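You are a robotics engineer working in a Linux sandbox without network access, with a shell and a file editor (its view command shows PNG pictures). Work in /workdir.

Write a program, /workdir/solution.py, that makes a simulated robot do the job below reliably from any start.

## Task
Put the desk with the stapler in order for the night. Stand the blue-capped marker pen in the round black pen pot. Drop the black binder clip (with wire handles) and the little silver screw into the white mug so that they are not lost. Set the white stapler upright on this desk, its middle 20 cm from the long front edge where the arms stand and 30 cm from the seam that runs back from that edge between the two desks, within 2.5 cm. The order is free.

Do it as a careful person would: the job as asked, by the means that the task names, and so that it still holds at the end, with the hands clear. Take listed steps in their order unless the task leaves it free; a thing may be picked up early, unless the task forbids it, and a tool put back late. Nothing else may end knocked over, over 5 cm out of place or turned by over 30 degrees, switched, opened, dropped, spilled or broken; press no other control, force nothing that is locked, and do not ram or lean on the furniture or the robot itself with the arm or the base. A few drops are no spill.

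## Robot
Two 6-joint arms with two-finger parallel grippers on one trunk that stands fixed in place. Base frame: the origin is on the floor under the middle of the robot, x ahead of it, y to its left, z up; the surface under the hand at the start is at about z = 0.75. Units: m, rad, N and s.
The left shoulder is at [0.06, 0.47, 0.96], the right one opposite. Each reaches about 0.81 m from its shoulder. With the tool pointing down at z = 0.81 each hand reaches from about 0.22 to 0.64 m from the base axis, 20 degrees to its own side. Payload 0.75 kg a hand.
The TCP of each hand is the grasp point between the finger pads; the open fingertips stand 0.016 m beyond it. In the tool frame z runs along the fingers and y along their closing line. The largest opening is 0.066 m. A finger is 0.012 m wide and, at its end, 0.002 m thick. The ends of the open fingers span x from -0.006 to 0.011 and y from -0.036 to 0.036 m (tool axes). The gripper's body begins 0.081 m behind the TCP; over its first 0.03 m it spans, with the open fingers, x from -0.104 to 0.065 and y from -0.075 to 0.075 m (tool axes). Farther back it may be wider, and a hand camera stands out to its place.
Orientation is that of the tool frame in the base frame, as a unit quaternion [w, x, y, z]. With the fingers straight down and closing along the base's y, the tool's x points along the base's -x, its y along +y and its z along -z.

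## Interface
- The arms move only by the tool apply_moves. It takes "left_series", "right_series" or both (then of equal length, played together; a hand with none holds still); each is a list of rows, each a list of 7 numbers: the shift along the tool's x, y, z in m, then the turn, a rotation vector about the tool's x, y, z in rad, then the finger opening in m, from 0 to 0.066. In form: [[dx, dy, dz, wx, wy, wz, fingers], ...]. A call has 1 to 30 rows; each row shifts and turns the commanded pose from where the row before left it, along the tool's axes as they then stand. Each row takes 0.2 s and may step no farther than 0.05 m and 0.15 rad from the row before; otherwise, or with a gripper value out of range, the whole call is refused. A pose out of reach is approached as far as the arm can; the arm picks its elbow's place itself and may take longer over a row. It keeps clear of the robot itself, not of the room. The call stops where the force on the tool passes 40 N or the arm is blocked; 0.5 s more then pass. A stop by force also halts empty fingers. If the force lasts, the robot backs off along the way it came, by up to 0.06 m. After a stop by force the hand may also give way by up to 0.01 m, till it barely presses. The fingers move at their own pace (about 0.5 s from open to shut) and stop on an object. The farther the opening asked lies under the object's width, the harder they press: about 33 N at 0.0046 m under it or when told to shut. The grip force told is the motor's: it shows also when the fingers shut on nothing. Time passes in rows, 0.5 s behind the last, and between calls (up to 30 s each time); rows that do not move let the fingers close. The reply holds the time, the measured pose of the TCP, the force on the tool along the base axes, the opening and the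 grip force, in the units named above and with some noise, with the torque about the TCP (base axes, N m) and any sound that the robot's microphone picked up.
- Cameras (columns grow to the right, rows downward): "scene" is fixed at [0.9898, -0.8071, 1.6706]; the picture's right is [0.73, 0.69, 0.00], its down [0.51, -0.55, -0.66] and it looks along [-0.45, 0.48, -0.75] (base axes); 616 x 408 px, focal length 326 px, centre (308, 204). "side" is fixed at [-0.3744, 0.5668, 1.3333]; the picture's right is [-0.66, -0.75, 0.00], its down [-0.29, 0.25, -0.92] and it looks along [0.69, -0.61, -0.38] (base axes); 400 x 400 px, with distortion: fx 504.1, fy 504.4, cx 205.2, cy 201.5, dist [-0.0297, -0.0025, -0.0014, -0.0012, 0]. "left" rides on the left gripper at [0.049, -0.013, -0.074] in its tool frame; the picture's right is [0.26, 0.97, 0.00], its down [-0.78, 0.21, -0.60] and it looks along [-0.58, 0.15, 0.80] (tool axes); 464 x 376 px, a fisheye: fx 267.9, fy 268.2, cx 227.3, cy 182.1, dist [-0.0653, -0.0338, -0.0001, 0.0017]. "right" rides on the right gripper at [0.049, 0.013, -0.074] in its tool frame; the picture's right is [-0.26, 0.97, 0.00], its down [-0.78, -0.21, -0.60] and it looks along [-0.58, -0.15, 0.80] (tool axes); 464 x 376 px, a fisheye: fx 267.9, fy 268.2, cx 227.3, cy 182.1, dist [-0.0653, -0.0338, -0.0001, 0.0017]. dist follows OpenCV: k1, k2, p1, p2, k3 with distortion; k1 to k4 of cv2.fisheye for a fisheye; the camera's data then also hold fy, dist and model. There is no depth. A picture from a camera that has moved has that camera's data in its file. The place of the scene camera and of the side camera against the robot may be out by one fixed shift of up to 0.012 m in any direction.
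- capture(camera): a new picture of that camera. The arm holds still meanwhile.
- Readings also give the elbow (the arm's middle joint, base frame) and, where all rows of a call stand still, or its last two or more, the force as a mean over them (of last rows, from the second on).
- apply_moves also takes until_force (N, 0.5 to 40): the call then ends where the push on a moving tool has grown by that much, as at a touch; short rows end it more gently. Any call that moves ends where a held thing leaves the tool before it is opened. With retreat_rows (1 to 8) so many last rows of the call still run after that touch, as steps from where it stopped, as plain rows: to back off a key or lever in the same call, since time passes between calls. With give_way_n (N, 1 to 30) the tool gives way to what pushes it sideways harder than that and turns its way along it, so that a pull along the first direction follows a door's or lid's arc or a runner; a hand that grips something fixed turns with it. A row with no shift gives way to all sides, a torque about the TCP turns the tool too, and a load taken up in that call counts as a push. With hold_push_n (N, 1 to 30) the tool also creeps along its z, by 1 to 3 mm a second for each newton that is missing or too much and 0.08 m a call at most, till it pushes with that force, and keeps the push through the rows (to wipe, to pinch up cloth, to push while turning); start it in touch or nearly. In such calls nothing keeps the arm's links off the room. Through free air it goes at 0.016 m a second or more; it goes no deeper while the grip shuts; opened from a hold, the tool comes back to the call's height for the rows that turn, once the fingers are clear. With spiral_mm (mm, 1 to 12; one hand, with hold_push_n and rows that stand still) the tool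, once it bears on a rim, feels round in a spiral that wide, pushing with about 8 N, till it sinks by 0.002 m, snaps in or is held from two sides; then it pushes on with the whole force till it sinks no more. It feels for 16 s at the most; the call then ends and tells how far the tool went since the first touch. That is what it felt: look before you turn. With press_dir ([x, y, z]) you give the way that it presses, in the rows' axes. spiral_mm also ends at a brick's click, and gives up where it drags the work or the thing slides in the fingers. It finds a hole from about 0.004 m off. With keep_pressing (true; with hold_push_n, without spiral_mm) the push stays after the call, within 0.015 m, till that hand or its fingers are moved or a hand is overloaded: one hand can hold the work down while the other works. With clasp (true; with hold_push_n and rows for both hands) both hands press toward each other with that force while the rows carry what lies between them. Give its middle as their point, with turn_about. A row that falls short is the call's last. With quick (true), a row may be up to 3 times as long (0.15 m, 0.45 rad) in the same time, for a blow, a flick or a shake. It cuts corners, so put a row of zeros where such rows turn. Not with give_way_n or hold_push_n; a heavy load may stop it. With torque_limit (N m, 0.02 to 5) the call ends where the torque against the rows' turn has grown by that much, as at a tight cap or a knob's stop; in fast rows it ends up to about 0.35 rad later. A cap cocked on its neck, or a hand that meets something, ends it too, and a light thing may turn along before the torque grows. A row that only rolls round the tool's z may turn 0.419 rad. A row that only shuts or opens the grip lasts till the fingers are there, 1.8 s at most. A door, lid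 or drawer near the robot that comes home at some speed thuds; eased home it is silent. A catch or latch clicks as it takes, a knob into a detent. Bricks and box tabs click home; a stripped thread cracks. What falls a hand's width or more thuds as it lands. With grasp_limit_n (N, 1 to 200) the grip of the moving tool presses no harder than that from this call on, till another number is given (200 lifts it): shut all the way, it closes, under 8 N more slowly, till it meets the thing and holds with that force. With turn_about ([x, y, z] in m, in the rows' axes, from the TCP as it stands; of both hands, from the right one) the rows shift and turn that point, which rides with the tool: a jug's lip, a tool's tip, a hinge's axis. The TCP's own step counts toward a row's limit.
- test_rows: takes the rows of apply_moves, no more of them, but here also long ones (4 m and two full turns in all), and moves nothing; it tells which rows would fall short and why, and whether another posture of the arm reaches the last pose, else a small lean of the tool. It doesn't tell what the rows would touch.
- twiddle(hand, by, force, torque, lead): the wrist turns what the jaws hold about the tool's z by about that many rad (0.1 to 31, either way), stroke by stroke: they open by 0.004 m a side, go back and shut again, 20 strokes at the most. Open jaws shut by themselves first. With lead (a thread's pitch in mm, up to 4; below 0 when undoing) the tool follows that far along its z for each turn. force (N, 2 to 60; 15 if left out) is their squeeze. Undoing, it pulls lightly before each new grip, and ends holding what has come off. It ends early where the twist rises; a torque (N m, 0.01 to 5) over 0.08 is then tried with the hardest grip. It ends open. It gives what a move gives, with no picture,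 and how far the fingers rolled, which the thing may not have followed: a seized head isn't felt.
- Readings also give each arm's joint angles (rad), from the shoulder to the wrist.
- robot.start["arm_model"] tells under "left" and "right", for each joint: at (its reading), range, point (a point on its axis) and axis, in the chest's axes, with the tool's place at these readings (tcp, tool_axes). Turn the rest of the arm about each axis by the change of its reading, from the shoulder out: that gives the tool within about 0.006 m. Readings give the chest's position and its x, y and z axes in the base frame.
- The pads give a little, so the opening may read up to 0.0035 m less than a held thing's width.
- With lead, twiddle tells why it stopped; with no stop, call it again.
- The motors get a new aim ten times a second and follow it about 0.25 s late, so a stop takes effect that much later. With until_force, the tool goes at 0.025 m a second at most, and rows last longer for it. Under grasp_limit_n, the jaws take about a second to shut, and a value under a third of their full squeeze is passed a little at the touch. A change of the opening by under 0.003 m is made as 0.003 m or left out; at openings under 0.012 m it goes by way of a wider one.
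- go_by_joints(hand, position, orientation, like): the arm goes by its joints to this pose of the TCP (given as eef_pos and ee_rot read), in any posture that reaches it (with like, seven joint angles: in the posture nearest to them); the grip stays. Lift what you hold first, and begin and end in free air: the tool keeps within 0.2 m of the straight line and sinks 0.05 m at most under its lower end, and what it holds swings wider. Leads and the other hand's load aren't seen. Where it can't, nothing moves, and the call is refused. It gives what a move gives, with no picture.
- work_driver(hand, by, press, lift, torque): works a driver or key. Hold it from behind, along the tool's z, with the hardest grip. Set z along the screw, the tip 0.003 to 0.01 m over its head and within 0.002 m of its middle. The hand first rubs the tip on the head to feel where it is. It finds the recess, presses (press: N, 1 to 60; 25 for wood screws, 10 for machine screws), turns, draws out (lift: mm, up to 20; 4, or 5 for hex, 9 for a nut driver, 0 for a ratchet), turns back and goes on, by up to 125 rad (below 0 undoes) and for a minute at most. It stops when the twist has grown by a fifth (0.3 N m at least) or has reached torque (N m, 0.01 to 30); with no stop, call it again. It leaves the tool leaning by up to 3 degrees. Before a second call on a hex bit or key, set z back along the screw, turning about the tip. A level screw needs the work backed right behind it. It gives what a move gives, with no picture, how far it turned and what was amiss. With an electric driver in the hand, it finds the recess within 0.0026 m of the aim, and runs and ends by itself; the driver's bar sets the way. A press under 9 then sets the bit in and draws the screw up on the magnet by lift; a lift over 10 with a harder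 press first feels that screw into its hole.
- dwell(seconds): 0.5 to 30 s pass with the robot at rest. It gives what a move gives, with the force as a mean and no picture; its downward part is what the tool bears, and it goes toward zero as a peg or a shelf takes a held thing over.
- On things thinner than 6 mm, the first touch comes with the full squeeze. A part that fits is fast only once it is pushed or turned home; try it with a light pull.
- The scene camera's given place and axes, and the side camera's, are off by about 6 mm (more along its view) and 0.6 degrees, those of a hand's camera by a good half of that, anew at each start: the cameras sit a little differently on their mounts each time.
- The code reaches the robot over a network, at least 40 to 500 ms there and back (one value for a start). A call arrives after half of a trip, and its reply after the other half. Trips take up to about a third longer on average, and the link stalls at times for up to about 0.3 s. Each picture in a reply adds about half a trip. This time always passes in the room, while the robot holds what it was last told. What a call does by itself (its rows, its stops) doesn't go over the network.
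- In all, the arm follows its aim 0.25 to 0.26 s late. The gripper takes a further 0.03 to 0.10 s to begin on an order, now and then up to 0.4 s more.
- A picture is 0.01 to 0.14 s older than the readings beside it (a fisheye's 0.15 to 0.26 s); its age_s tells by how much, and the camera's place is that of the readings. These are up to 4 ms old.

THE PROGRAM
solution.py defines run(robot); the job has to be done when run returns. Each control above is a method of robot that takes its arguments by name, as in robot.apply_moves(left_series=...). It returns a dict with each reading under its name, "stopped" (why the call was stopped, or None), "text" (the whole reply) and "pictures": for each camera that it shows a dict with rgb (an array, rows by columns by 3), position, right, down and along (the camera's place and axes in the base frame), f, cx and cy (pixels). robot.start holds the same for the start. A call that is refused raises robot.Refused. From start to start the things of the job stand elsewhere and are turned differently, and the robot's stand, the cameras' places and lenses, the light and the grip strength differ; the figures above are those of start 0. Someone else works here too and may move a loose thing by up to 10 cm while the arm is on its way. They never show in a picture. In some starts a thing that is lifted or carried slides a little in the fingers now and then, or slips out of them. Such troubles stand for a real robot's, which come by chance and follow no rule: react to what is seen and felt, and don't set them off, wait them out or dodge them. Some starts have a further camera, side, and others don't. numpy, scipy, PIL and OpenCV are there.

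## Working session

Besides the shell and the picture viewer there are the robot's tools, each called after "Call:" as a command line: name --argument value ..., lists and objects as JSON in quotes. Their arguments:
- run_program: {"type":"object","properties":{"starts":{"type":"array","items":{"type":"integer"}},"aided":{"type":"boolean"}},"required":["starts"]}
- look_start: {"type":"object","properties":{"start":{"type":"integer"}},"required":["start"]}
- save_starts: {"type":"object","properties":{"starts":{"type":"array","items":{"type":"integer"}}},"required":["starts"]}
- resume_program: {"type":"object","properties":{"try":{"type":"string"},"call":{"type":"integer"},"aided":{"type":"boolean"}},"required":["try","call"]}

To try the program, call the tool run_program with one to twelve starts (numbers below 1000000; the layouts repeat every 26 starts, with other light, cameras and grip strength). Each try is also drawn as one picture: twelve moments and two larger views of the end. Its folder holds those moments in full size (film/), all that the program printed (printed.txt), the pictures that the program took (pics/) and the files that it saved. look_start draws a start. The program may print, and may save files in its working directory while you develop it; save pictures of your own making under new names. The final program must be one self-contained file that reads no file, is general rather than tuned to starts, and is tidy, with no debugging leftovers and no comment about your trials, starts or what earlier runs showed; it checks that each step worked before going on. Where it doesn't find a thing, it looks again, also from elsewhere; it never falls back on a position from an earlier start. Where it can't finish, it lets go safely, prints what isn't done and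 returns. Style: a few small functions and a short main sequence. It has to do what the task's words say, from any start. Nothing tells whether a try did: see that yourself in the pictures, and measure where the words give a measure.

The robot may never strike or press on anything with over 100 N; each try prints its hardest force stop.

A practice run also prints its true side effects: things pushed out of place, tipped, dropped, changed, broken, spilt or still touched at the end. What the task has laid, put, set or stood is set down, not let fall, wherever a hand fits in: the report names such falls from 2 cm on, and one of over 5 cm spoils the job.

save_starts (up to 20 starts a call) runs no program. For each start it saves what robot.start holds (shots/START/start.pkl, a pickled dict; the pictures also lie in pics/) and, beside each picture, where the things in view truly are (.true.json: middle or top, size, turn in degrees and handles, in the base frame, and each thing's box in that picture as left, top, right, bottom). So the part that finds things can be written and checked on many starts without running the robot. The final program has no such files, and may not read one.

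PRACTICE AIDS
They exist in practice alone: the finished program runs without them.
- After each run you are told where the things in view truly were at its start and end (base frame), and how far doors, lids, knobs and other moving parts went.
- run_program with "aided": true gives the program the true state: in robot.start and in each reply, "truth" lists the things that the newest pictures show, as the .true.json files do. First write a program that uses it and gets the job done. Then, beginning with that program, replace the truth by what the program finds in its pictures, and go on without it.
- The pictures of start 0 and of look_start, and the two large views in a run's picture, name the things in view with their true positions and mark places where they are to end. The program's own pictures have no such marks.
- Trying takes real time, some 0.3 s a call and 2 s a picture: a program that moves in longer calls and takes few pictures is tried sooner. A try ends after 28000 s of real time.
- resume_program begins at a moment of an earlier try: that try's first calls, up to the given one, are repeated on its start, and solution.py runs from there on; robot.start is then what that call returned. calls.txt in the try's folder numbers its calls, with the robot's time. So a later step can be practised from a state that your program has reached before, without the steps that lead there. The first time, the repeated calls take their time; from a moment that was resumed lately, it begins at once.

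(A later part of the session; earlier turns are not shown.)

```bash
cd /workdir && ls && sed -n 1,420p sol.py
```

```text
__pycache__
camlib.py
data.py
dev.py
devutil.py
ds.py
fitmodel.py
gt.py
gt2.py
k2.py
kin.py
mont.py
part1.py
part2.py
pics
runs
shots
show_truth.py
sol.py
sol_v1.py
solution.py
start0
sv.py
t1.py
t10.py
t11.py
t12.py
t13.py
t14.py
t15.py
t16.py
t17.py
t18.py
t2.py
t3.py
t4.py
t5.py
t6.py
t7.py
t8.py
t9.py
tr.sh
v
vis.py
"""Tidy the desk: pen into the pot, clip and screw into the mug, stapler onto its spot."""
import itertools
from collections import namedtuple
from contextlib import suppress

import cv2
import numpy as np
from scipy.ndimage import gaussian_filter1d, maximum_filter, minimum_filter
from scipy.spatial.transform import Rotation

DESK, DESK_DEPTH = 0.75, 0.614
FROM_FRONT, FROM_SEAM = 0.20, 0.30
UP = np.array([0.0, 0.0, 1.0])
DOWN = np.diag([-1.0, 1.0, -1.0])
OPEN = 0.066
PAD = np.array([0.005, 0.0, 0.008])
PARK = np.array([0.0, -0.5, 1.8, 0.0, 1.75, 0.0])


class Retry(Exception):
    """A step did not work out."""


class Lost(Retry):
    """A thing was not found anywhere."""


# ---------------------------------------------------------------- geometry

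def turn(axes, *angles):
    angles = np.stack(np.broadcast_arrays(*angles), -1)
    return Rotation.from_euler(axes, angles.reshape(-1, len(axes))).as_matrix().reshape(angles.shape[:-1] + (3, 3))


def inverse(rot):
    return np.swapaxes(rot, -1, -2)


def wrap(angle):
    return (angle + np.pi) % (2 * np.pi) - np.pi


def grid(*ranges):
    return np.stack(np.meshgrid(*ranges, indexing="ij"), -1).reshape(-1, len(ranges))


def placed(points, poses):
    """A thing's own points in the base frame, for poses (x, y, yaw) on the desk."""
    cos, sin = np.cos(poses[..., 2:]), np.sin(poses[..., 2:])
    x, y, z = np.moveaxis(points, -1, 0)
    return np.stack(np.broadcast_arrays(poses[..., :1] + cos * x - sin * y, poses[..., 1:2] + sin * x + cos * y, z + DESK), -1)


def climb(score, start, step, rounds=8):
    """Pattern search for the top of a vectorised score."""
    moves = np.unique(grid(*[(0, -1, 1)] * len(start)) * step, axis=0)
    for k in range(rounds):
        tries = start + moves * 0.7 ** k
        values = score(tries)
        start = tries[values.argmax()]
    return start, values.max()


# ---------------------------------------------------------------- pictures

TIP_OUTLINE = np.array([[0.0157, 0.0155, -0.015], [0.010, 0, 0.016], [0, 0, 0.016], [-0.0123, 0.003, -0.020]])
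FINGER = np.array([[x, y, z] for x, z, thick in ((0.010, 0.016, 0.002), (0, 0.016, 0.002), (0.028, -0.048, 0.027),
                   (0.031, -0.07, 0.03), (-0.024, -0.058, 0.025), (-0.024, -0.08, 0.04)) for y in (0, thick)])


def camera_axes(picture):
    return np.array([picture["right"], picture["down"], picture["along"]], float)


def sample(image, pixels):
    flat = np.asarray(pixels, np.float32).reshape(-1, 2)
    values = cv2.remap(image, np.resize(flat, (len(flat) // 1024 + 1, 1024, 2)), None, cv2.INTER_LINEAR, borderValue=np.nan)
    return values.ravel()[:len(flat)].reshape(pixels.shape[:-1])


class View:
    """A hand camera's picture, with the camera's corrected place and the fingers masked out."""

    def __init__(self, arm, picture):
        self.arm, self.picture, self.joints, self.opening, self.load = arm, picture, arm.joints(), arm.width(), arm.load
        rgb = cv2.GaussianBlur(picture["rgb"].astype(np.float32), (0, 0), 0.8) + 8
        self.grey, self.blue = np.log(rgb.mean(2)), np.log(rgb[..., 2] / rgb[..., 0])
        self.place()

    def lens(self, rays):
        x, y, z = np.moveaxis(rays.astype(np.float32), -1, 0)
        radius = np.sqrt(x * x + y * y) + 1e-9
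        angle = np.minimum(np.arctan2(radius, z), 1.3)
        scale = angle * np.polyval(np.float32([*self.picture["dist"][::-1], 1]), angle * angle) / radius
        f, fy, cx, cy = (float(self.picture[key]) for key in ("f", "fy", "cx", "cy"))
        return np.stack([x * scale * f + cx, y * scale * fy + cy], -1)

    def tool_pixels(self, points):
        return self.lens((points - self.arm.mount) @ self.arm.camera_axes.T)

    def read(self, layer, points):
        """The layer's values where points of the base frame show; NaN where they are hidden."""
        return sample(self.layers[layer], self.lens((points - self.eye) @ self.axes.T))

    def place(self):
        arm = self.arm
        rot = camera_axes(self.picture).T @ arm.camera_axes
        tcp = self.picture["position"] - rot @ arm.given_mount - UP * arm.height_error
        rot = arm.twist(self.joints, arm.slack) @ rot
        self.eye, self.axes = tcp + rot @ arm.mount, arm.camera_axes @ rot.T
        rows, columns = np.indices(self.grey.shape)
        hidden = (np.hypot(columns - self.picture["cx"], rows - self.picture["cy"]) > 228).astype(np.uint8)
        bodies = [(FINGER + [0, self.opening / 2, 0]) * [1, side, 1] for side in (-1, 1)]
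        if len(self.load):
            bodies.append((self.load[:, None, :3] + self.load[:, None, 3:] * np.r_[np.eye(3), -np.eye(3)]).reshape(-1, 3))
        for corners in bodies:
            edges = self.tool_pixels(np.linspace(corners[:, None], corners[None], 7).reshape(-1, 3))
            cv2.fillConvexPoly(hidden, cv2.convexHull(edges.astype(np.int32)), 1)
        self.clear = cv2.dilate(hidden, np.ones((7, 7))) == 0
        busy = np.log(cv2.GaussianBlur(np.hypot(*np.gradient(self.grey)), (0, 0), 1.0) + 0.02)
        self.layers = {name: np.where(self.clear, layer, np.nan).astype(np.float32)
                       for name, layer in (("grey", self.grey), ("blue", self.blue), ("busy", busy))}

    def straight_edges(self, size=640, focal=230):
        """Normals of the planes through the camera and each straight edge; the longer the edge, the longer its normal."""
        rays = np.c_[grid(range(size), range(size))[:, ::-1] - size / 2, np.full(size * size, focal)]
        flat = np.nan_to_num(np.exp(sample(self.grey - np.median(self.grey[self.clear]), self.lens(rays))))
        lines = cv2.createLineSegmentDetector(quant=1.0).detect(np.clip(flat * 140, 0, 255).astype(np.uint8).reshape(size, size))[0]
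        ends = np.insert(np.zeros((0, 2, 2)) if lines is None else lines.reshape(-1, 2, 2) - size / 2, 2, focal, -1)
        ends /= np.linalg.norm(ends, axis=-1, keepdims=True)
        seen = np.isfinite(sample(self.layers["grey"], self.lens(np.linspace(ends[:, 0], ends[:, 1], 7)))).mean(0) > 0.7
        normals = np.cross(ends[:, 0], ends[:, 1])
        return normals[seen & (np.linalg.norm(normals, axis=1) > 0.08)] @ camera_axes(self.picture)


def fit_mount(views):
    """Where the camera sits on the hand, from the outline of the fingertips."""
    view, grey = views[0], np.max([v.grey for v in views], 0)
    points = np.linspace(TIP_OUTLINE[:-1], TIP_OUTLINE[1:], 12)[1:-1].reshape(-1, 3) + [0, view.opening / 2, 0]
    along = np.tile(np.diff(TIP_OUTLINE, axis=0), (10, 1))
    points, along = np.r_[points, points * [1, -1, 1]], np.r_[along, along * [-1, 1, -1]]
    tangent = view.tool_pixels(points + along * 0.01) - view.tool_pixels(points)
    inward = tangent[:, ::-1] * [1, -1] / np.linalg.norm(tangent, axis=1, keepdims=True)

    def contrast(shifts):
        at = view.tool_pixels(points - shifts[:, None])
        return sum(np.tanh(sample(grey, at - w * inward) - sample(grey, at + w * inward)).mean(1) for w in (1.5, 4))
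    shifts = grid(*[np.linspace(-0.009, 0.009, 13)] * 3)
    return view.arm.mount + climb(contrast, shifts[contrast(shifts).argmax()], 0.001)[0]


def fit_slack(views):
    """The offsets of the three wrist joints that make the room's straight edges run along the base axes."""
    edges = [view.straight_edges() for view in views]

    def squareness(slacks, width):
        total = -10 * (slacks ** 2).sum(1)
        for view, normals in zip(views, edges):
            length = np.linalg.norm(normals, axis=1)
            askew = np.abs(view.arm.twist(view.joints, slacks) @ normals.T).min(1) / length
            total += np.exp(-(askew / width) ** 2) @ length
        return total
    slacks = grid(*[np.linspace(-0.12, 0.12, 13)] * 3)
    return climb(lambda tries: squareness(tries, 0.015), slacks[squareness(slacks, 0.03).argmax()], 0.01, 10)[0]


def find_seam(views, axis, across, along):
    """Where a thin dark line crosses this axis of the desk."""
    offsets = np.arange(*across, 0.001)
    points = np.insert(grid(offsets, np.linspace(*along, 40))[:, [axis, 1 - axis]], 2, DESK, 1)
    aside, votes = np.eye(3)[axis] * 0.006, 0
    for view in views:
        depth = np.minimum(view.read("grey", points - aside), view.read("grey", points + aside)) - view.read("grey", points)
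        votes += np.nan_to_num(np.tanh(depth / 0.15)).clip(0) / np.linalg.norm(points - view.eye, axis=1) ** 3
    votes = gaussian_filter1d(votes.reshape(len(offsets), -1).sum(1), 4)
    if votes.max() < 2.5 * np.median(votes):
        raise Retry("the seams between the desks were not found")
    return offsets[votes.argmax()]


# ---------------------------------------------------------------- the things

def cue(layer, contrast, corners, high, low, count=3):
    """The layer is higher, by about contrast or more, at a margin high outside an outline than at a margin low.

    The corners (x, y, top, foot) give one half of the outline, from the rear to the front. It is seen at the height
    foot where its side faces the camera, elsewhere at the height top."""
    corners = np.array(corners, float)
    spots = np.linspace(corners[:-1], corners[1:], 2 * count + 1)[1::2].reshape(-1, 4)
    outward = np.tile(np.diff(corners, axis=0)[:, [1, 0]] * [-1, 1], (count, 1))
    outward /= np.linalg.norm(outward, axis=1, keepdims=True)
    return Cue(layer, contrast, np.r_[spots, spots * [1, -1, 1, 1]], np.r_[outward, outward * [1, -1]], (high, low))


def ring(layer, contrast, height, high, low):
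    angles = np.arange(24) * np.pi / 12
    return Cue(layer, contrast, np.tile([0, 0, height, height], (24, 1)), np.c_[np.cos(angles), np.sin(angles)], (high, low))


Cue = namedtuple("Cue", "layer contrast spots outward margins")
CAP = [(0.019, 0, 0.02, 0.02), (0.019, 0.009, 0.011, 0.008), (0.067, 0.009, 0.011, 0.007), (0.067, 0, 0.018, 0)]
BARREL = [(-0.06, 0, 0.02, 0.02), (-0.06, 0.0085, 0.01, 0.009), (0.019, 0.0085, 0.01, 0.009), (0.019, 0, 0.02, 0.02)]
JAWS = [(-0.01, 0, 0.016, 0), (-0.01, 0.016, 0.016, 0), (0.009, 0.016, 0.009, 0.005), (0.009, 0.006, 0.009, 0.005)]
WIRES = [(0.016, 0.006, 0.005, 0.005), (0.037, 0.006, 0.005, 0.005), (0.037, 0, 0.005, 0.005)]
LID = [(-0.06, 0, 0.029, 0.029), (-0.06, 0.014, 0.029, 0.029), (-0.03, 0.014, 0.041, 0.041), (0, 0.014, 0.05, 0.05),
       (0.052, 0.014, 0.059, 0.059), (0.052, 0, 0.059, 0.059)]
HANDLE = [(0.047, 0.006, 0.083, 0.083), (0.062, 0.006, 0.081, 0.081), (0.075, 0.006, 0.066, 0.066)]
CUES = {
    "pen": [cue("blue", 0.4, CAP, -0.003, 0.004), cue("blue", 0.4, CAP, -0.007, 0.008), cue("grey", 0.1, BARREL, -0.004, 0.003)],
    "clip": [cue("grey", 0.5, JAWS, 0.003, -0.003), cue("grey", 0.7, JAWS, 0.011, -0.006), cue("grey", 0.1, WIRES, 0.007, -0.001)],
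    "screw": [ring("busy", 0.8, 0.006, 0.005, 0.012), ring("busy", 0.8, 0.006, 0.003, 0.017)],
    "stapler": [cue("grey", 0.06, LID, -0.002, 0.002), cue("grey", 0.12, LID, -0.006, 0.006)],
    "mug": [ring("grey", 0.15, 0.095, 0.037, 0.032), ring("grey", 0.3, 0.095, 0.037, 0.02)],
    "handle": [cue("grey", 0.15, HANDLE, -0.004, 0.005)],
    "pot": [ring("grey", 0.4, 0.096, 0.045, 0.038), ring("grey", 0.6, 0.004, 0.046, 0.032)],
}
ROUND = ("screw", "mug", "pot")
SURE = {"pen": 0.4, "clip": 0.3, "screw": 0.4, "stapler": 0.3, "mug": 0.4, "pot": 0.3}


def likeness(view, name, poses):
    """How well the picture agrees with the thing at each pose (x, y, yaw), and how far that counts."""
    sight = view.eye - placed(np.zeros((1, 3)), poses)[:, 0]
    eye = placed(sight[:, None], poses * [0, 0, -1])[..., :2]
    scores, shown = [], []
    for layer, contrast, spots, outward, margins in CUES[name]:
        heights = np.where(((eye - spots[:, :2]) * outward).sum(-1) > 0, spots[:, 3], spots[:, 2])
        high, low = (view.read(layer, placed(np.dstack(np.broadcast_arrays(*(spots[:, :2] + margin * outward).T, heights)), poses))
                     for margin in margins)
        votes = np.tanh((high - low) / contrast)
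        count = np.isfinite(votes).sum(1).clip(1)
        mean = np.nansum(votes, 1) / count
        scores.append(mean - 0.6 * np.sqrt(np.nansum((votes - mean[:, None]) ** 2, 1) / count))
        shown.append(count / len(spots))
    nearness = np.minimum(0.35 / np.linalg.norm(sight, axis=1), 1) ** 3
    return np.mean(scores, 0), np.clip((np.min(shown, 0) - 0.25) / 0.5, 0, 1) * nearness


def find(views, name, spots, yaws):
    """Of a grid of spots and some yaws, the poses that the pictures agree with best, refined, each with its score."""
    poses = np.insert(spots, 2, 0, -1)
    total, weights = np.zeros((2, len(yaws)) + spots.shape[:2])
    slop = 3 if len(views) > 1 else 1
    for view in views:
        sight = np.insert(spots, 2, DESK + CUES[name][0].spots[:, 2].mean(), -1) - view.eye
        near = np.linalg.norm(sight, axis=-1).clip(0, 0.6) < sight @ view.axes[2] / 0.6
        near &= np.linalg.norm(sight, axis=-1) < 0.6
        for k, yaw in enumerate(yaws):
            score, weight = np.zeros((2,) + near.shape)
            score[near], weight[near] = likeness(view, name, poses[near] + [0, 0, yaw])
            total[k] += maximum_filter(score * weight, slop)
            weights[k] += maximum_filter(weight, slop)
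    scores, found = total / (weights + 0.3), []
    for _ in range(12 if len(views) > 1 else 4):
        k, i, j = np.unravel_index(scores.argmax(), scores.shape)
        scores[np.cos(yaws - yaws[k]) > 0.8, max(i - 3, 0):i + 4, max(j - 3, 0):j + 4] = -1
        found.append(refine(views, name, poses[i, j] + [0, 0, yaws[k]]))
    return found


def refine(views, name, start):
    """Fit the thing in each picture by itself, from this pose on; the mean pose and score."""
    fits = [(start, 0, 0.1)]
    for view in views:
        if likeness(view, name, start[None])[1][0] > 0.1:
            pose, score = climb(lambda poses: likeness(view, name, poses)[0], start, [0.003, 0.003, 0.1 * (name not in ROUND)])
            fits.append((pose, score, likeness(view, name, pose[None])[1][0]))
    poses, scores, weights = map(np.array, zip(*fits))
    return np.average(poses, 0, weights * scores.clip(0.01) ** 2), np.average(scores, 0, weights)


def find_handle(views, mug):
    poses = grid(mug[:1], mug[1:2], np.arange(-np.pi, np.pi, 0.05))
    votes = sum(np.prod(likeness(view, "handle", poses), 0) for view in views)
    return poses[gaussian_filter1d(votes, 2, mode="wrap").argmax(), 2]


# ---------------------------------------------------------------- the arms

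BODY = np.array([[0, y, -0.097, 0.02] for y in (-0.057, -0.02, 0.02, 0.057)] +
                [[0.047, 0, -0.087, 0.027], [-0.085, 0, -0.112, 0.028], [-0.05, 0, -0.12, 0.03],
                 [0, 0, -0.135, 0.042], [0, 0, -0.19, 0.042]])
FINGER_BALLS = np.concatenate([np.linspace([0.008, 0.001, 0.012, 0.003], [0.017, 0.013, -0.06, 0.013], 5),
                               np.linspace([0.002, 0.001, 0.012, 0.003], [-0.013, 0.013, -0.06, 0.012], 5)])
NO_LOAD = np.zeros((0, 4))
TRAIL = np.array([[-3, -95, -15, -4, -4, -4], [3, -8, 3, 4, 5, 4]]) / 1000


def distance(points, blocks):
    """From each point to the nearest block (x, y, yaw, half length, half width, rounding, bottom, top)."""
    x, y, yaw, length, width, rounding, bottom, top = np.transpose(blocks)
    dx, dy, z = points[..., :1] - x, points[..., 1:2] - y, points[..., 2:]

    def join(a, b):
        return np.hypot(a.clip(0), b.clip(0)) + np.maximum(a, b).clip(None, 0)
    flat = join(abs(dx * np.cos(yaw) + dy * np.sin(yaw)) - length, abs(dy * np.cos(yaw) - dx * np.sin(yaw)) - width)
    return join(flat - rounding, np.maximum(z - top, bottom - z)).min(-1)


class Arm:
    """One arm. Poses are where the tool truly is: the readings, corrected by what the pictures and touches have shown."""

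    def __init__(self, robot, name):
        self.robot, self.name, self.reading = robot, name, robot.start
        model, picture = robot.start["arm_model"][name], robot.start["pictures"][name]
        shoulder, elbow, wrist = np.array(model["point"])[[1, 3, 5]]
        side = np.sign(model["axis"][0][2])
        self.signs = np.array([side, 1, 1, side, 1, side])
        self.shoulder = shoulder + robot.start["chest position"]
        self.links = np.linalg.norm(np.diff([shoulder, elbow, wrist, model["tcp"]], axis=0), axis=1)
        self.crank = np.arctan(0.2)
        self.limits = np.delete(model["range"], 2, 0).T
        self.limits[0, 4] = 0.15
        position, rot = self.read_pose()
        self.given_mount = self.mount = rot.T @ (picture["position"] - position)
        self.camera_axes = camera_axes(picture) @ rot
        self.slack, self.height_error, self.fingers, self.load = np.zeros(3), 0.0, OPEN, NO_LOAD
        self.aim = self.joints()

    def joints(self):
        return np.delete(self.reading[self.name + "_joint angles"], 2)

    def width(self):
        return self.reading[self.name + "_grip_width"]

    def read_pose(self):
        return np.array(self.reading[self.name + "_eef_pos"]), Rotation.from_quat(np.roll(self.reading[self.name + "_ee_rot"], -1)).as_matrix()

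    def pose(self):
        position, rot = self.read_pose()
        return position - UP * self.height_error, self.twist(self.joints(), self.slack) @ rot

    def forward(self, joints):
        """The tool's pose as it is read at these joint angles, and the elbow's place."""
        q = np.moveaxis(joints * self.signs, -1, 0)
        elbow = self.shoulder + self.links[0] * turn("ZY", q[0], q[1] + self.crank)[..., 2]
        forearm = turn("ZY", q[0], q[1] + q[2])
        rot = forearm @ turn("ZYZ", *q[3:])
        return elbow + self.links[1] * forearm[..., 2] + self.links[2] * rot[..., 2], rot, elbow

    def twist(self, joints, slack):
        """The turn from the tool's read axes to its true ones."""
        return self.forward(joints + np.concatenate([0 * slack, slack], -1))[1] @ inverse(self.forward(joints)[1])

    def solve(self, position, rot):
        """The joint angles nearest to these poses, and their room to the limits (rad; below 0: out of reach)."""
        upper, fore, hand = self.links
        read_rot = rot
        for _ in range(2):
            x, y, z = np.moveaxis(position + UP * self.height_error - hand * read_rot[..., 2] - self.shoulder, -1, 0)
            reach = np.sqrt(x * x + y * y + z * z)
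            spare = upper + fore - 0.007 - reach
            bend = np.arccos(((reach + spare.clip(None, 0)) ** 2 - upper ** 2 - fore ** 2) / (2 * upper * fore))
            waist = np.arctan2(y, x)
            lift = np.arctan2(np.hypot(x, y), z) - np.arctan2(fore * np.sin(bend), upper + fore * np.cos(bend))
            m = inverse(turn("ZY", waist, lift + bend)) @ read_rot
            joints = np.stack([waist, lift - self.crank, bend + self.crank, np.arctan2(m[..., 1, 2], m[..., 0, 2]),
                               np.arccos(m[..., 2, 2].clip(-1, 1)), np.arctan2(m[..., 2, 1], -m[..., 2, 0])], -1) * self.signs
            read_rot = inverse(self.twist(joints, self.slack)) @ rot
        low, high = self.limits + [[0.06], [-0.06]]
        return joints.clip(low, high), np.minimum(np.minimum(joints - low, high - joints).min(-1), spare * 10)

    def clearance(self, joints, blocks, opening, load, at_work=False):
        """The gap between the blocks or the desk and the arm with its load. At work, fingers and load may touch the desk."""
        position, rot, elbow = self.forward(joints)
        fingers = FINGER_BALLS + [0, opening / 2, 0, 0]
        balls = np.r_[BODY, fingers, fingers * [1, -1, 1, 1], load]
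        points = position[..., None, :] + balls[:, :3] @ inverse(self.twist(joints, self.slack) @ rot)
        forearm = np.linspace(elbow, position - self.links[2] * rot[..., 2], 5, axis=-2)
        points, radii = np.concatenate([forearm, points], -2) - UP * self.height_error, np.r_[[0.04] * 5, balls[:, 3]]
        above = (points[..., 2] - DESK - radii)[..., :5 + len(BODY) if at_work else None]
        return np.minimum((distance(points, blocks) - radii).min(-1), above.min(-1))

    def line(self, position, rot):
        """The joint angles along the straight way from here to a pose, and their least room."""
        start, start_rot = self.pose()
        spin = Rotation.from_matrix(start_rot.T @ rot).as_rotvec()
        count = int(min(14, max(np.linalg.norm(position - start) / 0.02, np.linalg.norm(spin) / 0.1))) + 2
        path, room = self.solve(np.linspace(start, position, count), start_rot @ Rotation.from_rotvec(np.linspace(0, spin, count)).as_matrix())
        return path, room.min()

    def aims(self, path):
        """What to aim at to follow a path: a soft joint trails its aim by an angle that depends on its direction."""
        aims, lead = [self.aim], self.aim - path[0]
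        for joints, step in zip(path[1:], np.diff(path, axis=0)):
            reach = np.linalg.norm((self.forward(joints)[0] - self.shoulder)[:2])
            lead = (lead + 20 * step).clip(*TRAIL * [1, reach, 1, 1, 1, 1])
            aims.append(joints + lead)
        return np.array(aims)

    def command(self, control, aim, **arguments):
        try:
            self.reading = control(**arguments)
        except self.robot.Refused as refusal:
            raise Retry(f"a move was refused: {refusal}")
        self.aim = self.joints() if self.reading["stopped"] else aim
        if self.reading["stopped"]:
            raise Retry(f"the {self.name} arm was stopped: {self.reading['stopped']}")

    def grip(self, opening):
        self.fingers = float(min(opening, OPEN))
        self.command(self.robot.apply_moves, self.aim, **{self.name + "_series": [[0] * 6 + [self.fingers]] * 3})

    def reach(self, position, rot):
        """Go straight to a pose; what is still missing."""
        aims = self.aims(self.line(position, rot)[0])
        positions, rots, _ = self.forward(np.insert(aims, range(1, len(aims)), (aims[:-1] + aims[1:]) / 2, 0))
        shifts = np.einsum("nij,ni->nj", rots[:-1], np.diff(positions, axis=0))
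        turns = Rotation.from_matrix(inverse(rots[:-1]) @ rots[1:]).as_rotvec()
        self.command(self.robot.apply_moves, aims[-1], **{self.name + "_series": np.c_[shifts, turns, [self.fingers] * len(turns)].tolist()})
        return position - self.pose()[0]

    def glide(self, position, rot, within=0.004):
        """Go straight to a pose, and make up for what the soft joints leave over."""
        bias = np.zeros(3)
        for _ in range(4):
            missing = self.reach(position + bias, rot) - bias
            if np.linalg.norm(missing) < within:
                break
            bias = (bias + missing).clip(-0.01, 0.01)
```

```bash
cd /workdir && sed -n 420,900p sol.py
```

```text
            bias = (bias + missing).clip(-0.01, 0.01)

    def feel(self, position, rot, step=0.004):
        """Creep straight to a pose; True where something held the tool back on the way."""
        start, bias = self.pose()[0], np.zeros(3)
        length = np.linalg.norm(position - start)
        way = (position - start) / length
        for target in np.linspace(start, position, int(length / step) + 2)[1:]:
            missing = self.reach(target + bias, rot) - bias
            if missing @ way > 0.005:
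                self.reach(*self.pose())
                return True
            bias = (bias + 0.4 * (missing - way * (missing @ way))).clip(-0.005, 0.005)
        return False

    def swing(self, goal, blocks):
        """Go by the joints, as low as there is room."""
        ends = np.array([self.joints(), goal])
        positions, rots, _ = self.forward(ends)
        routes = []
        for level in np.arange(0.8, 1.2, 0.04):
            low = positions[:, 2] < level - 0.02
            vias = self.solve(np.c_[positions[:, :2], [level] * 2], self.twist(ends, self.slack) @ rots)[0]
            route = np.array([ends[0], *np.where(low[:, None], vias, ends), ends[1]])
            rise, across, sink = self.clearance(np.linspace(route[:-1], route[1:], 30, axis=1), blocks, self.width(), self.load)
            gap = min(across.min() - 0.035, rise.min() - min(rise[0], 0.02) + 0.01, sink.min() - min(sink[-1], 0.02) + 0.01)
            routes.append((min(gap, 0), route[1:][[low[0], True, low[1]]]))
        for stop in max(routes, key=lambda pair: pair[0])[1]:
            for aim in self.aims(np.linspace(self.joints(), stop, int(abs(stop - self.joints()).max() / 1.3) + 2))[1:]:
                position, rot, _ = self.forward(aim)
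                self.command(self.robot.go_by_joints, aim, hand=self.name, position=position.tolist(), like=np.insert(aim, 2, 0).tolist(),
                             orientation=np.roll(Rotation.from_matrix(rot).as_quat(), 1).tolist())

    def travel(self, position, rot, blocks):
        """Go to a pose: in a straight line where that is clear, else over the top."""
        path, room = self.line(position, rot)
        gaps = self.clearance(path, blocks, self.width(), self.load, at_work=True)
        if room > 0 and abs(np.diff(path, axis=0)).max() < 0.2 and gaps.min() > min(0.035, gaps[0], gaps[-1]) - 0.003:
            self.reach(position, rot)
        else:
            self.swing(path[-1], blocks)

    def look(self):
        return View(self, self.robot.capture(camera=self.name)["pictures"][self.name])


# ---------------------------------------------------------------- the desk

SURVEY = ((0.28, 0.36, -45), (0.40, 0.20, 0), (0.50, 0.38, -45), (0.50, 0.30, -90), (0.40, 0.40, -135), (0.40, 0.10, -135))
SOLIDS = {"pen": [(0, 0.058, 0, 0.01, 0.02)], "clip": [(0, 0.01, 0.016, 0, 0.017), (0.027, 0.016, 0.006, 0, 0.01)],
          "screw": [(0, 0, 0, 0.008, 0.013)], "stapler": [(0, 0.059, 0.016, 0, 0.06)], "standing pen": [(0, 0, 0, 0.05, 0.135)],
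          "pot": [(0, 0, 0, 0.04, 0.098)], "mug": [(0, 0, 0, 0.04, 0.095), (0.05, 0.017, 0, 0.013, 0.085)]}
PLATE = (-0.1, 0, 0, 0.29, 0.6, 0, 0.80, 0.85)
BASES = [(0.06, y, 0, 0, 0, 0.085, 0.85, 1.0) for y in (-0.47, 0.47)]
UNEXPLORED = [(0.5, 0, 0, 0.5, 0.7, 0, DESK, 0.87), (0.8, 0, 0, 0.13, 0.7, 0, DESK, 0.97)]


class Desk:
    """What is known of the desk: its seams and the pose (x, y, yaw) of each thing on it."""

    def __init__(self, robot):
        self.arms = [Arm(robot, name) for name in ("left", "right")]
        self.back, self.seam, self.at = None, None, {}
        self.misses, self.failed_holds = [], []

    def goal(self):
        return np.array([self.back - DESK_DEPTH + FROM_FRONT, self.seam - FROM_SEAM])

    def blocks(self, *without):
        if self.back is None:
            return [PLATE, *BASES, *UNEXPLORED]
        partition = (self.back - 0.008, self.seam - 0.58, 0, 0.018, 0.41, 0, DESK, 0.975)
        clutter = (self.back, self.seam - 0.60, 0, 0.086, 0.35, 0, DESK, 0.82)
        things = [(*placed(np.array([[x, 0, 0]]), pose)[0, :2], pose[2], length, width, rounding, DESK, DESK + height)
                  for name, pose in self.at.items() if name not in without for x, length, width, rounding, height in SOLIDS[name]]
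        return [PLATE, *BASES, partition, clutter, *things]

    def park(self, arm):
        if abs(arm.joints() - PARK).max() > 0.2:
            arm.swing(PARK, self.blocks())

    def use(self, arm):
        """Make way for this arm."""
        self.park(self.arms[1 - self.arms.index(arm)])

    def survey(self, arm, aside=0.0):
        """Pictures of this arm's half of the desk from above."""
        self.use(arm)
        side, views = np.sign(arm.shoulder[1]), []
        for x, y, yaw in SURVEY:
            rot = turn("ZY", side * (np.radians(yaw) - aside * 10), 0.35) @ DOWN
            arm.swing(arm.solve(np.array([x, side * (y + aside), 1.04]), rot)[0], self.blocks())
            views.append(arm.look())
        return views

    def explore(self, aside):
        """Calibrate both hands, and find the seams and the things."""
        views = []
        for arm in self.arms:
            own = self.survey(arm, aside)
            arm.mount = fit_mount(own)
            for view in own:
                view.place()
            arm.slack = fit_slack(own)
            for view in own:
                view.place()
            views += own
        self.seam = find_seam(views, 1, (0.25, 0.65), (0.25, 0.9))
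        self.back = find_seam(views, 0, (0.6, 0.95), (self.seam - 0.15, self.seam + 0.15))
        for name in ("pot", "mug", "stapler", "pen", "clip", "screw"):
            self.locate(name, views)
        self.measure_seams()

    def measure_seams(self):
        """Look at the seams from straight above, where the hand's errors matter least."""
        arm, views = self.arms[0], []
        self.use(arm)
        for x, y, yaw, tilt in ((self.back - 0.04, self.seam, 2.6, 0.7), (self.goal()[0], self.seam - 0.02, -np.pi / 2, 0.3)):
            arm.swing(arm.solve(np.array([x, y, 0.91]), turn("ZY", yaw, tilt) @ DOWN)[0], self.blocks())
            views.append(arm.look())
        self.seam = find_seam(views, 1, (self.seam - 0.04, self.seam + 0.04), (0.25, self.back))
        self.back = find_seam(views, 0, (self.back - 0.04, self.back + 0.04), (self.seam - 0.12, self.seam + 0.12))

    def locate(self, name, views, near=None):
        """Find a thing in these pictures, anywhere on the desk or near a pose; True if it is there."""
        low, high = ((0.15, -0.45), (self.back - 0.09, self.seam + 0.15)) if near is None else (near[:2] - 0.027, near[:2] + 0.028)
        spots = np.stack(np.meshgrid(*map(np.arange, low, high, [0.003 if name in ROUND else 0.006] * 2), indexing="ij"), -1)
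        yaws = np.arange(24) * np.pi / 12 if near is None else near[2] + np.arange(-1, 2) * np.pi / 12
        found = find(views, name, spots, np.zeros(1) if name in ROUND else yaws)
        if near is None:
            found = [(pose, score - self.doubt(name, pose)) for pose, score in found]
        pose, score = max(found, key=lambda pair: pair[1])
        if name == "mug":
            pose[2] = find_handle(views, pose) if near is None else near[2]
        if score > SURE[name]:
            self.at[name] = pose
        return score > SURE[name]

    def doubt(self, name, pose):
        """What speaks against a find: something else stands there, or the thing was sought there in vain."""
        taken = name in GRIPS and distance(np.r_[pose[:2], DESK + 0.005], self.blocks(name)) < 0
        return taken + sum(0.15 for missed, place in self.misses if missed == name and np.linalg.norm(place[:2] - pose[:2]) < 0.03)

    def sees(self, arm, name):
        """Look whether a thing is where it was, and refine its pose."""
        return self.locate(name, [arm.look()], self.at[name])

    def search(self, name):
        """Look for a thing all over the desk, and again from other places."""
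        if name in self.at:
            self.misses.append((name, self.at[name]))
        for aside in (0, 0.05, -0.05):
            if self.locate(name, [view for arm in self.arms for view in self.survey(arm, aside)]):
                return
        self.at.pop(name, None)
        raise Lost(f"the {name} was not found")


# ---------------------------------------------------------------- planning

Grip = namedtuple("Grip", "points opening widths skews rolls home")
GRIPS = {
    "pen": Grip([(0.046, 0, 0.009), (-0.046, 0, 0.009), (0, 0, 0.009)], 0.045, (0.012, 0.024), (0,), (0, -10, 10), "pot"),
    "screw": Grip([(0, 0, 0.006)], 0.032, (0.003, 0.015), range(-90, 90, 15), (0,), "mug"),
    "clip": Grip([(-0.002, 0, 0.007)], 0.054, (0.025, 0.037), (0, -12, 12), (0, -10, 10), "mug"),
    "stapler": Grip([(-0.010, 0, 0.017)], 0.052, (0.022, 0.037), (0, -8, 8), (0, -8, 8, -16, 16, -22, 22), None),
}
Hold = namedtuple("Hold", "arm point rot")
Move = namedtuple("Move", "cost stops rot planned")


def tip_height(rot, opening):
    """How far the lowest corner of the fingertips lies above the TCP."""
    return (rot[..., 2, :] @ grid((0, 0.01), (-opening / 2, opening / 2), [0.016]).T).min(-1)


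def load_of(name, hold):
    """The held thing as balls (x, y, z, radius) in the tool's frame."""
    balls = np.array([[x + along, 0, height / 2, max(width + rounding, 0.4 * height)] for x, length, width, rounding, height in SOLIDS[name]
                      for along in np.linspace(-length, length, 7) * (1 - 0.7 * min(width / (length + 1e-9), 1))])
    return np.c_[(balls[:, :3] - hold.point) @ hold.rot + PAD, balls[:, 3]]


def cheapest(arm, costs, stops, rots, planned, blocks, opening, load=NO_LOAD):
    """Of several ways, each a row of stops with one orientation, the one that costs least and has room; None if none has."""
    joints, room = arm.solve(stops, rots[:, None])
    able = (room.min(1) > 0) & (np.ptp(joints, axis=1).max(1) < 1)
    if not able.any():
        return None
    gap = arm.clearance(joints[able], blocks, opening, load, at_work=True).min(1)
    costs = costs[able] + 60 * (0.025 - gap).clip(0) + 3 * (0.25 - room[able].min(1)).clip(0)
    costs += np.where(gap < 0, np.inf, 0.03 * abs(joints[able, 0] - arm.joints()).sum(1))
    best = costs.argmin()
    return Move(costs[best], stops[able][best], rots[able][best], planned) if gap[best] >= 0 else None


def plan_grasp(desk, name, pose, hold):
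    """The stops: at the thing, just above it, and far enough back to see all of it."""
    grip = GRIPS[name]
    skews, rolls = np.radians(grid(grip.skews, grip.rolls)).T
    rots = turn("ZX", pose[2] + skews, rolls) @ hold.rot
    positions = placed(np.array([hold.point]), pose)[0] - rots @ PAD
    sunk = (DESK + 0.001 - positions[:, 2] - tip_height(rots, grip.opening)).clip(0)
    positions += rots[..., 2] * (sunk / rots[:, 2, 2])[:, None]
    costs = 3 * abs(skews) * (name not in ROUND) + 6 * abs(rolls) + (1 - abs(hold.rot[2, 2])) * (5 if name in ROUND else 2.5)
    stops = np.stack([positions, positions + 0.025 * UP, positions - 0.09 * rots[..., 2]], 1)
    return cheapest(hold.arm, costs, stops, rots, pose, desk.blocks(name), grip.opening)


def plan_release(desk, name, hold, spot=None):
    """Where to let go of the thing: in its container or on its goal, or on a spot (x, y, yaw) of the desk.

    The stops: at that place, just above it, clear above it, and aside from there, with the place in view."""
    home = GRIPS[name].home if spot is None else None
    place = desk.at[home] if home else np.r_[desk.goal(), 0] if spot is None else spot
    yaws = np.arange(24) * np.pi / 12 if spot is None else spot[2:]
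    end = np.sign(hold.point[0])
    if home == "pot":
        pitches, anchor, heights, aside = -end * np.radians([90, 82, 98, 75, 105]), (-end * 0.025, 0, 0.009), (0.05, 0.165, 0.165), 0.06
    elif home == "mug":
        pitches, anchor, aside = np.radians(np.arange(-45, 46, 15)), (0.008 * (name == "clip"), 0, 0), 0.03
        heights = (0.098 if name == "clip" else 0.085, 0.145, 0.145)
    else:
        pitches, anchor, heights, aside = [0], (0, 0, 0), (0, 0.025, 0.1), 0.03
    yaws, pitches = grid(yaws, pitches).T
    turned = turn("ZY", yaws, pitches)
    rots = turned @ hold.rot
    ahead = (rots[..., 0] + rots[..., 2]) * [1, 1, 0]
    stops = (np.r_[place[:2], DESK] + turned @ (hold.point - anchor) - rots @ PAD)[:, None] + np.outer(heights, UP)
    stops = np.concatenate([stops, stops[:, 2:] - aside * ahead[:, None]], 1)
    costs = {"pot": 5 * abs(np.cos(pitches)) + 2 * (1 + rots[:, 2, 2] - rots[:, 2, 0].clip(None, 0)),
             "mug": 3 * (1 + rots[:, 2, 2]) + 0.3 * abs(pitches), None: 0 * yaws}[home]
    blocks = desk.blocks(name, "mug" if home == "mug" else None)
    return cheapest(hold.arm, costs, stops, rots, place, blocks, GRIPS[name].widths[1] + 0.012, NO_LOAD if home else load_of(name, hold))


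def plan_transfer(desk, name, pose, spot=None):
    """The best hold and grasp of a thing at this pose from which the same hand can deliver it; None if there is none."""
    plans, grip = [], GRIPS[name]
    arms = desk.arms[:1] if spot is None and not grip.home else desk.arms
    points = grip.points[:2] if spot is None else grip.points[-1:]
    for arm, point, flip, tilt in itertools.product(arms, points, (0, np.pi), np.radians(np.arange(-48, 49, 8))):
        hold = Hold(arm, np.array(point), turn("ZY", flip, tilt) @ DOWN)
        grasp = plan_grasp(desk, name, pose, hold)
        release = grasp and plan_release(desk, name, hold, spot)
        if release:
            failures = sum(old.arm is arm and (old.point == point).all() and np.allclose(old.rot, hold.rot, atol=0.2) for old in desk.failed_holds)
            plans.append((grasp.cost + release.cost + 0.5 * failures, hold, grasp))
    return min(plans, key=lambda plan: plan[0])[1:] if plans else None


def plan_route(desk, name):
    """Hold, grasp and a spot to set the thing down for a second grasp; the spot is None where one grasp will do."""
    pose, others = desk.at[name], desk.blocks(name)
    spots = grid(np.arange(0.34, 0.55, 0.1), np.arange(-0.16, 0.25, 0.08), np.arange(4) * np.pi / 2)
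    room = distance(placed(np.zeros((1, 3)), spots)[:, 0], others).clip(None, 0.15)
    for spot in [None, *spots[np.argsort(0.1 * abs(spots[:, 1]) - room)[:24]]]:
        plan = plan_transfer(desk, name, pose, spot)
        if plan and (spot is None or plan_transfer(desk, name, spot)):
            return *plan, spot
    raise Retry(f"no way to take the {name}")


def follow(move, pose):
    """A move's stops and orientation for a thing that has turned out to be at this pose."""
    spin = turn("Z", pose[2] - move.planned[2])
    return np.r_[pose[:2], 0] + (move.stops - np.r_[move.planned[:2], 0]) @ spin.T, spin @ move.rot


def as_planned(move, pose):
    return np.linalg.norm((pose - move.planned)[:2]) < 0.02 and abs(wrap(pose[2] - move.planned[2])) < 0.25


# ---------------------------------------------------------------- handling

def check_held(arm, name):
    low, high = GRIPS[name].widths
    if not low < arm.width() < high:
        raise Retry(f"the {name} is not in the fingers (opening {arm.width():.3f} m)")


def approach(desk, name):
    """Bring a hand near the thing, till the thing is seen where the plan has it."""
    for _ in range(6):
        if name not in desk.at:
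            desk.search(name)
        hold, grasp, spot = plan_route(desk, name)
        desk.use(hold.arm)
        hold.arm.travel(grasp.stops[2], grasp.rot, desk.blocks())
        hold.arm.grip(GRIPS[name].opening)
        if not desk.sees(hold.arm, name):
            desk.failed_holds.append(hold)
            desk.search(name)
        elif as_planned(grasp, desk.at[name]):
            return hold, grasp, spot
    raise Retry(f"the {name} is never where it was seen")


def hover(desk, name, arm, grasp):
    """Bring the fingers just above the thing; True if it is seen there."""
    stops, rot = follow(grasp, desk.at[name])
    if arm.feel(stops[1], rot, 0.006):
        raise Retry(f"something is in the way above the {name}")
    return desk.sees(arm, name)


def touch_desk(arm, position, rot):
    """Lower the open fingers onto the desk, which shows the hand's true height."""
    arm.feel(np.r_[position[:2], DESK - tip_height(rot, arm.fingers) - 0.016], rot)
    position, rot = arm.pose()
    error = arm.height_error + position[2] + tip_height(rot, arm.fingers) - DESK
    if error > 0.011:
        raise Retry("the fingers came down on something")
    arm.height_error = error


def pick(desk, name):
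    hold, grasp, spot = approach(desk, name)
    if not hover(desk, name, hold.arm, grasp):
        hold.arm.glide(grasp.stops[2], grasp.rot, 0.01)
        hold, grasp, spot = approach(desk, name)
        hover(desk, name, hold.arm, grasp)
    arm = hold.arm
    desk.failed_holds.append(hold)
    for _ in range(3):
        stops, rot = follow(grasp, desk.at[name])
        arm.glide(stops[1], rot)
        touch_desk(arm, stops[0], rot)
        desk.sees(arm, name)
        stops, rot = follow(grasp, desk.at[name])
        if np.linalg.norm((stops[0] - arm.pose()[0])[:2]) < 0.005:
            break
    arm.glide(stops[0], rot)
    arm.grip(0)
    desk.misses.append((name, desk.at[name]))
    check_held(arm, name)
    arm.load = load_of(name, hold)
    desk.misses.pop()
    origin = desk.at.pop(name)
    arm.glide(stops[1], rot)
    check_held(arm, name)
    return hold, origin, spot


def let_go(arm, name, stops, rot):
    """Lower the held thing along the stops of a release, open the fingers and go to where it can be seen."""
    arm.glide(stops[1], rot)
    arm.feel(stops[0] - UP * (0 if stops[0][2] > DESK + 0.06 and name != "pen" else 0.02), rot)
    check_held(arm, name)
    if arm.pose()[0][2] > stops[0][2] + 0.025:
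        arm.glide(stops[1], rot)
        raise Retry(f"the {name} met something on its way down")
    arm.load = NO_LOAD
    arm.grip(arm.width() + (0.02 if name == "pen" else 0.012))
    arm.glide(stops[2], rot, 0.01)
    arm.glide(stops[3], rot)


def set_down(desk, name, hold, spot):
    """Set the held thing on a spot of the desk, or on its goal; True if it is seen there."""
    release = plan_release(desk, name, hold, spot)
    if not release:
        raise Retry(f"no room to set the {name} down")
    hold.arm.travel(release.stops[1], release.rot, desk.blocks())
    let_go(hold.arm, name, release.stops, release.rot)
    along = release.rot @ hold.rot[0]
    desk.at[name] = np.r_[release.planned[:2], np.arctan2(along[1], along[0])]
    hold.arm.grip(OPEN)
    return desk.sees(hold.arm, name) and np.linalg.norm((desk.at[name] - release.planned)[:2]) < 0.01


def inside(desk, arm, home):
    """A small map of what shows in a container; None if the container is not where it was."""
    view = arm.look()
    if not desk.locate(home, [view], desk.at[home]):
        return None
    layer, height, radius = {"mug": ("grey", 0.01, 0.04), "pot": ("blue", 0.11, 0.065)}[home]
    points = np.insert(grid(*[np.linspace(-radius, radius, 81)] * 2), 2, height, 1)
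    return view.read(layer, placed(points, desk.at[home] * [1, 1, 0])).reshape(81, 81)


def something_new(before, after):
    high, low = maximum_filter(np.nan_to_num(before, nan=np.inf), 7), minimum_filter(np.nan_to_num(before, nan=-np.inf), 7)
    return np.sum((after > high + 0.3) | (after < low - 0.3))


def put_in(desk, name, hold):
    """Put the held thing into its container; True if it is seen there."""
    arm, home = hold.arm, GRIPS[name].home
    for _ in range(4):
        release = plan_release(desk, name, hold)
        if not release:
            raise Retry(f"this hand cannot reach the {home}")
        desk.use(arm)
        arm.travel(release.stops[3], release.rot, desk.blocks())
        check_held(arm, name)
        before = inside(desk, arm, home)
        if before is None:
            desk.search(home)
        elif as_planned(release, desk.at[home]):
            break
    else:
        raise Retry(f"the {home} is never where it was seen")
    let_go(arm, name, *follow(release, desk.at[home]))
    if home == "pot":
        desk.at["standing pen"] = desk.at[home]
    arm.grip(OPEN)
    after = inside(desk, arm, home)
    return after is not None and something_new(before, after) > 10


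def back_off(desk, name, hold, origin):
    """After a trouble: put back what is still held, and lift the open hands clear."""
    for arm in desk.arms:
        with suppress(Retry):
            if len(arm.load):
                check_held(arm, name)
                set_down(desk, name, hold, origin)
        with suppress(Retry):
            position, rot = arm.pose()
            if len(arm.load) and arm.width() > 0.003:
                arm.feel(np.r_[position[:2], DESK], rot, 0.006)
        with suppress(Retry):
            arm.load = NO_LOAD
            position, rot = arm.pose()
            if position[2] < 0.9:
                arm.grip(arm.width() + 0.012)
                arm.reach(position + 0.07 * UP, rot)
            arm.grip(OPEN)


def put_away(desk, name):
    """Bring one thing to its place, with several attempts; True once it is seen there."""
    desk.failed_holds = []
    for _ in range(8):
        hold = origin = None
        try:
            for home in filter(None, [GRIPS[name].home]):
                if home not in desk.at:
                    desk.search(home)
            hold, origin, spot = pick(desk, name)
            if spot is not None:
                set_down(desk, name, hold, spot)
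            elif put_in(desk, name, hold) if GRIPS[name].home else set_down(desk, name, hold, None):
                return True
        except Retry as trouble:
            print(trouble)
            back_off(desk, name, hold, origin)
            if isinstance(trouble, Lost):
                break
    return False


def run(robot):
    desk = Desk(robot)
    undone = list(GRIPS)
    for aside in (0, 0.05, -0.05):
        with suppress(Retry):
            desk.explore(aside)
            undone = [name for name in GRIPS if not put_away(desk, name)]
            break
    for arm in desk.arms:
        with suppress(Retry):
            desk.park(arm)
    for name in undone:
        print(f"Not done: the {name} was not seen in its place.")
```

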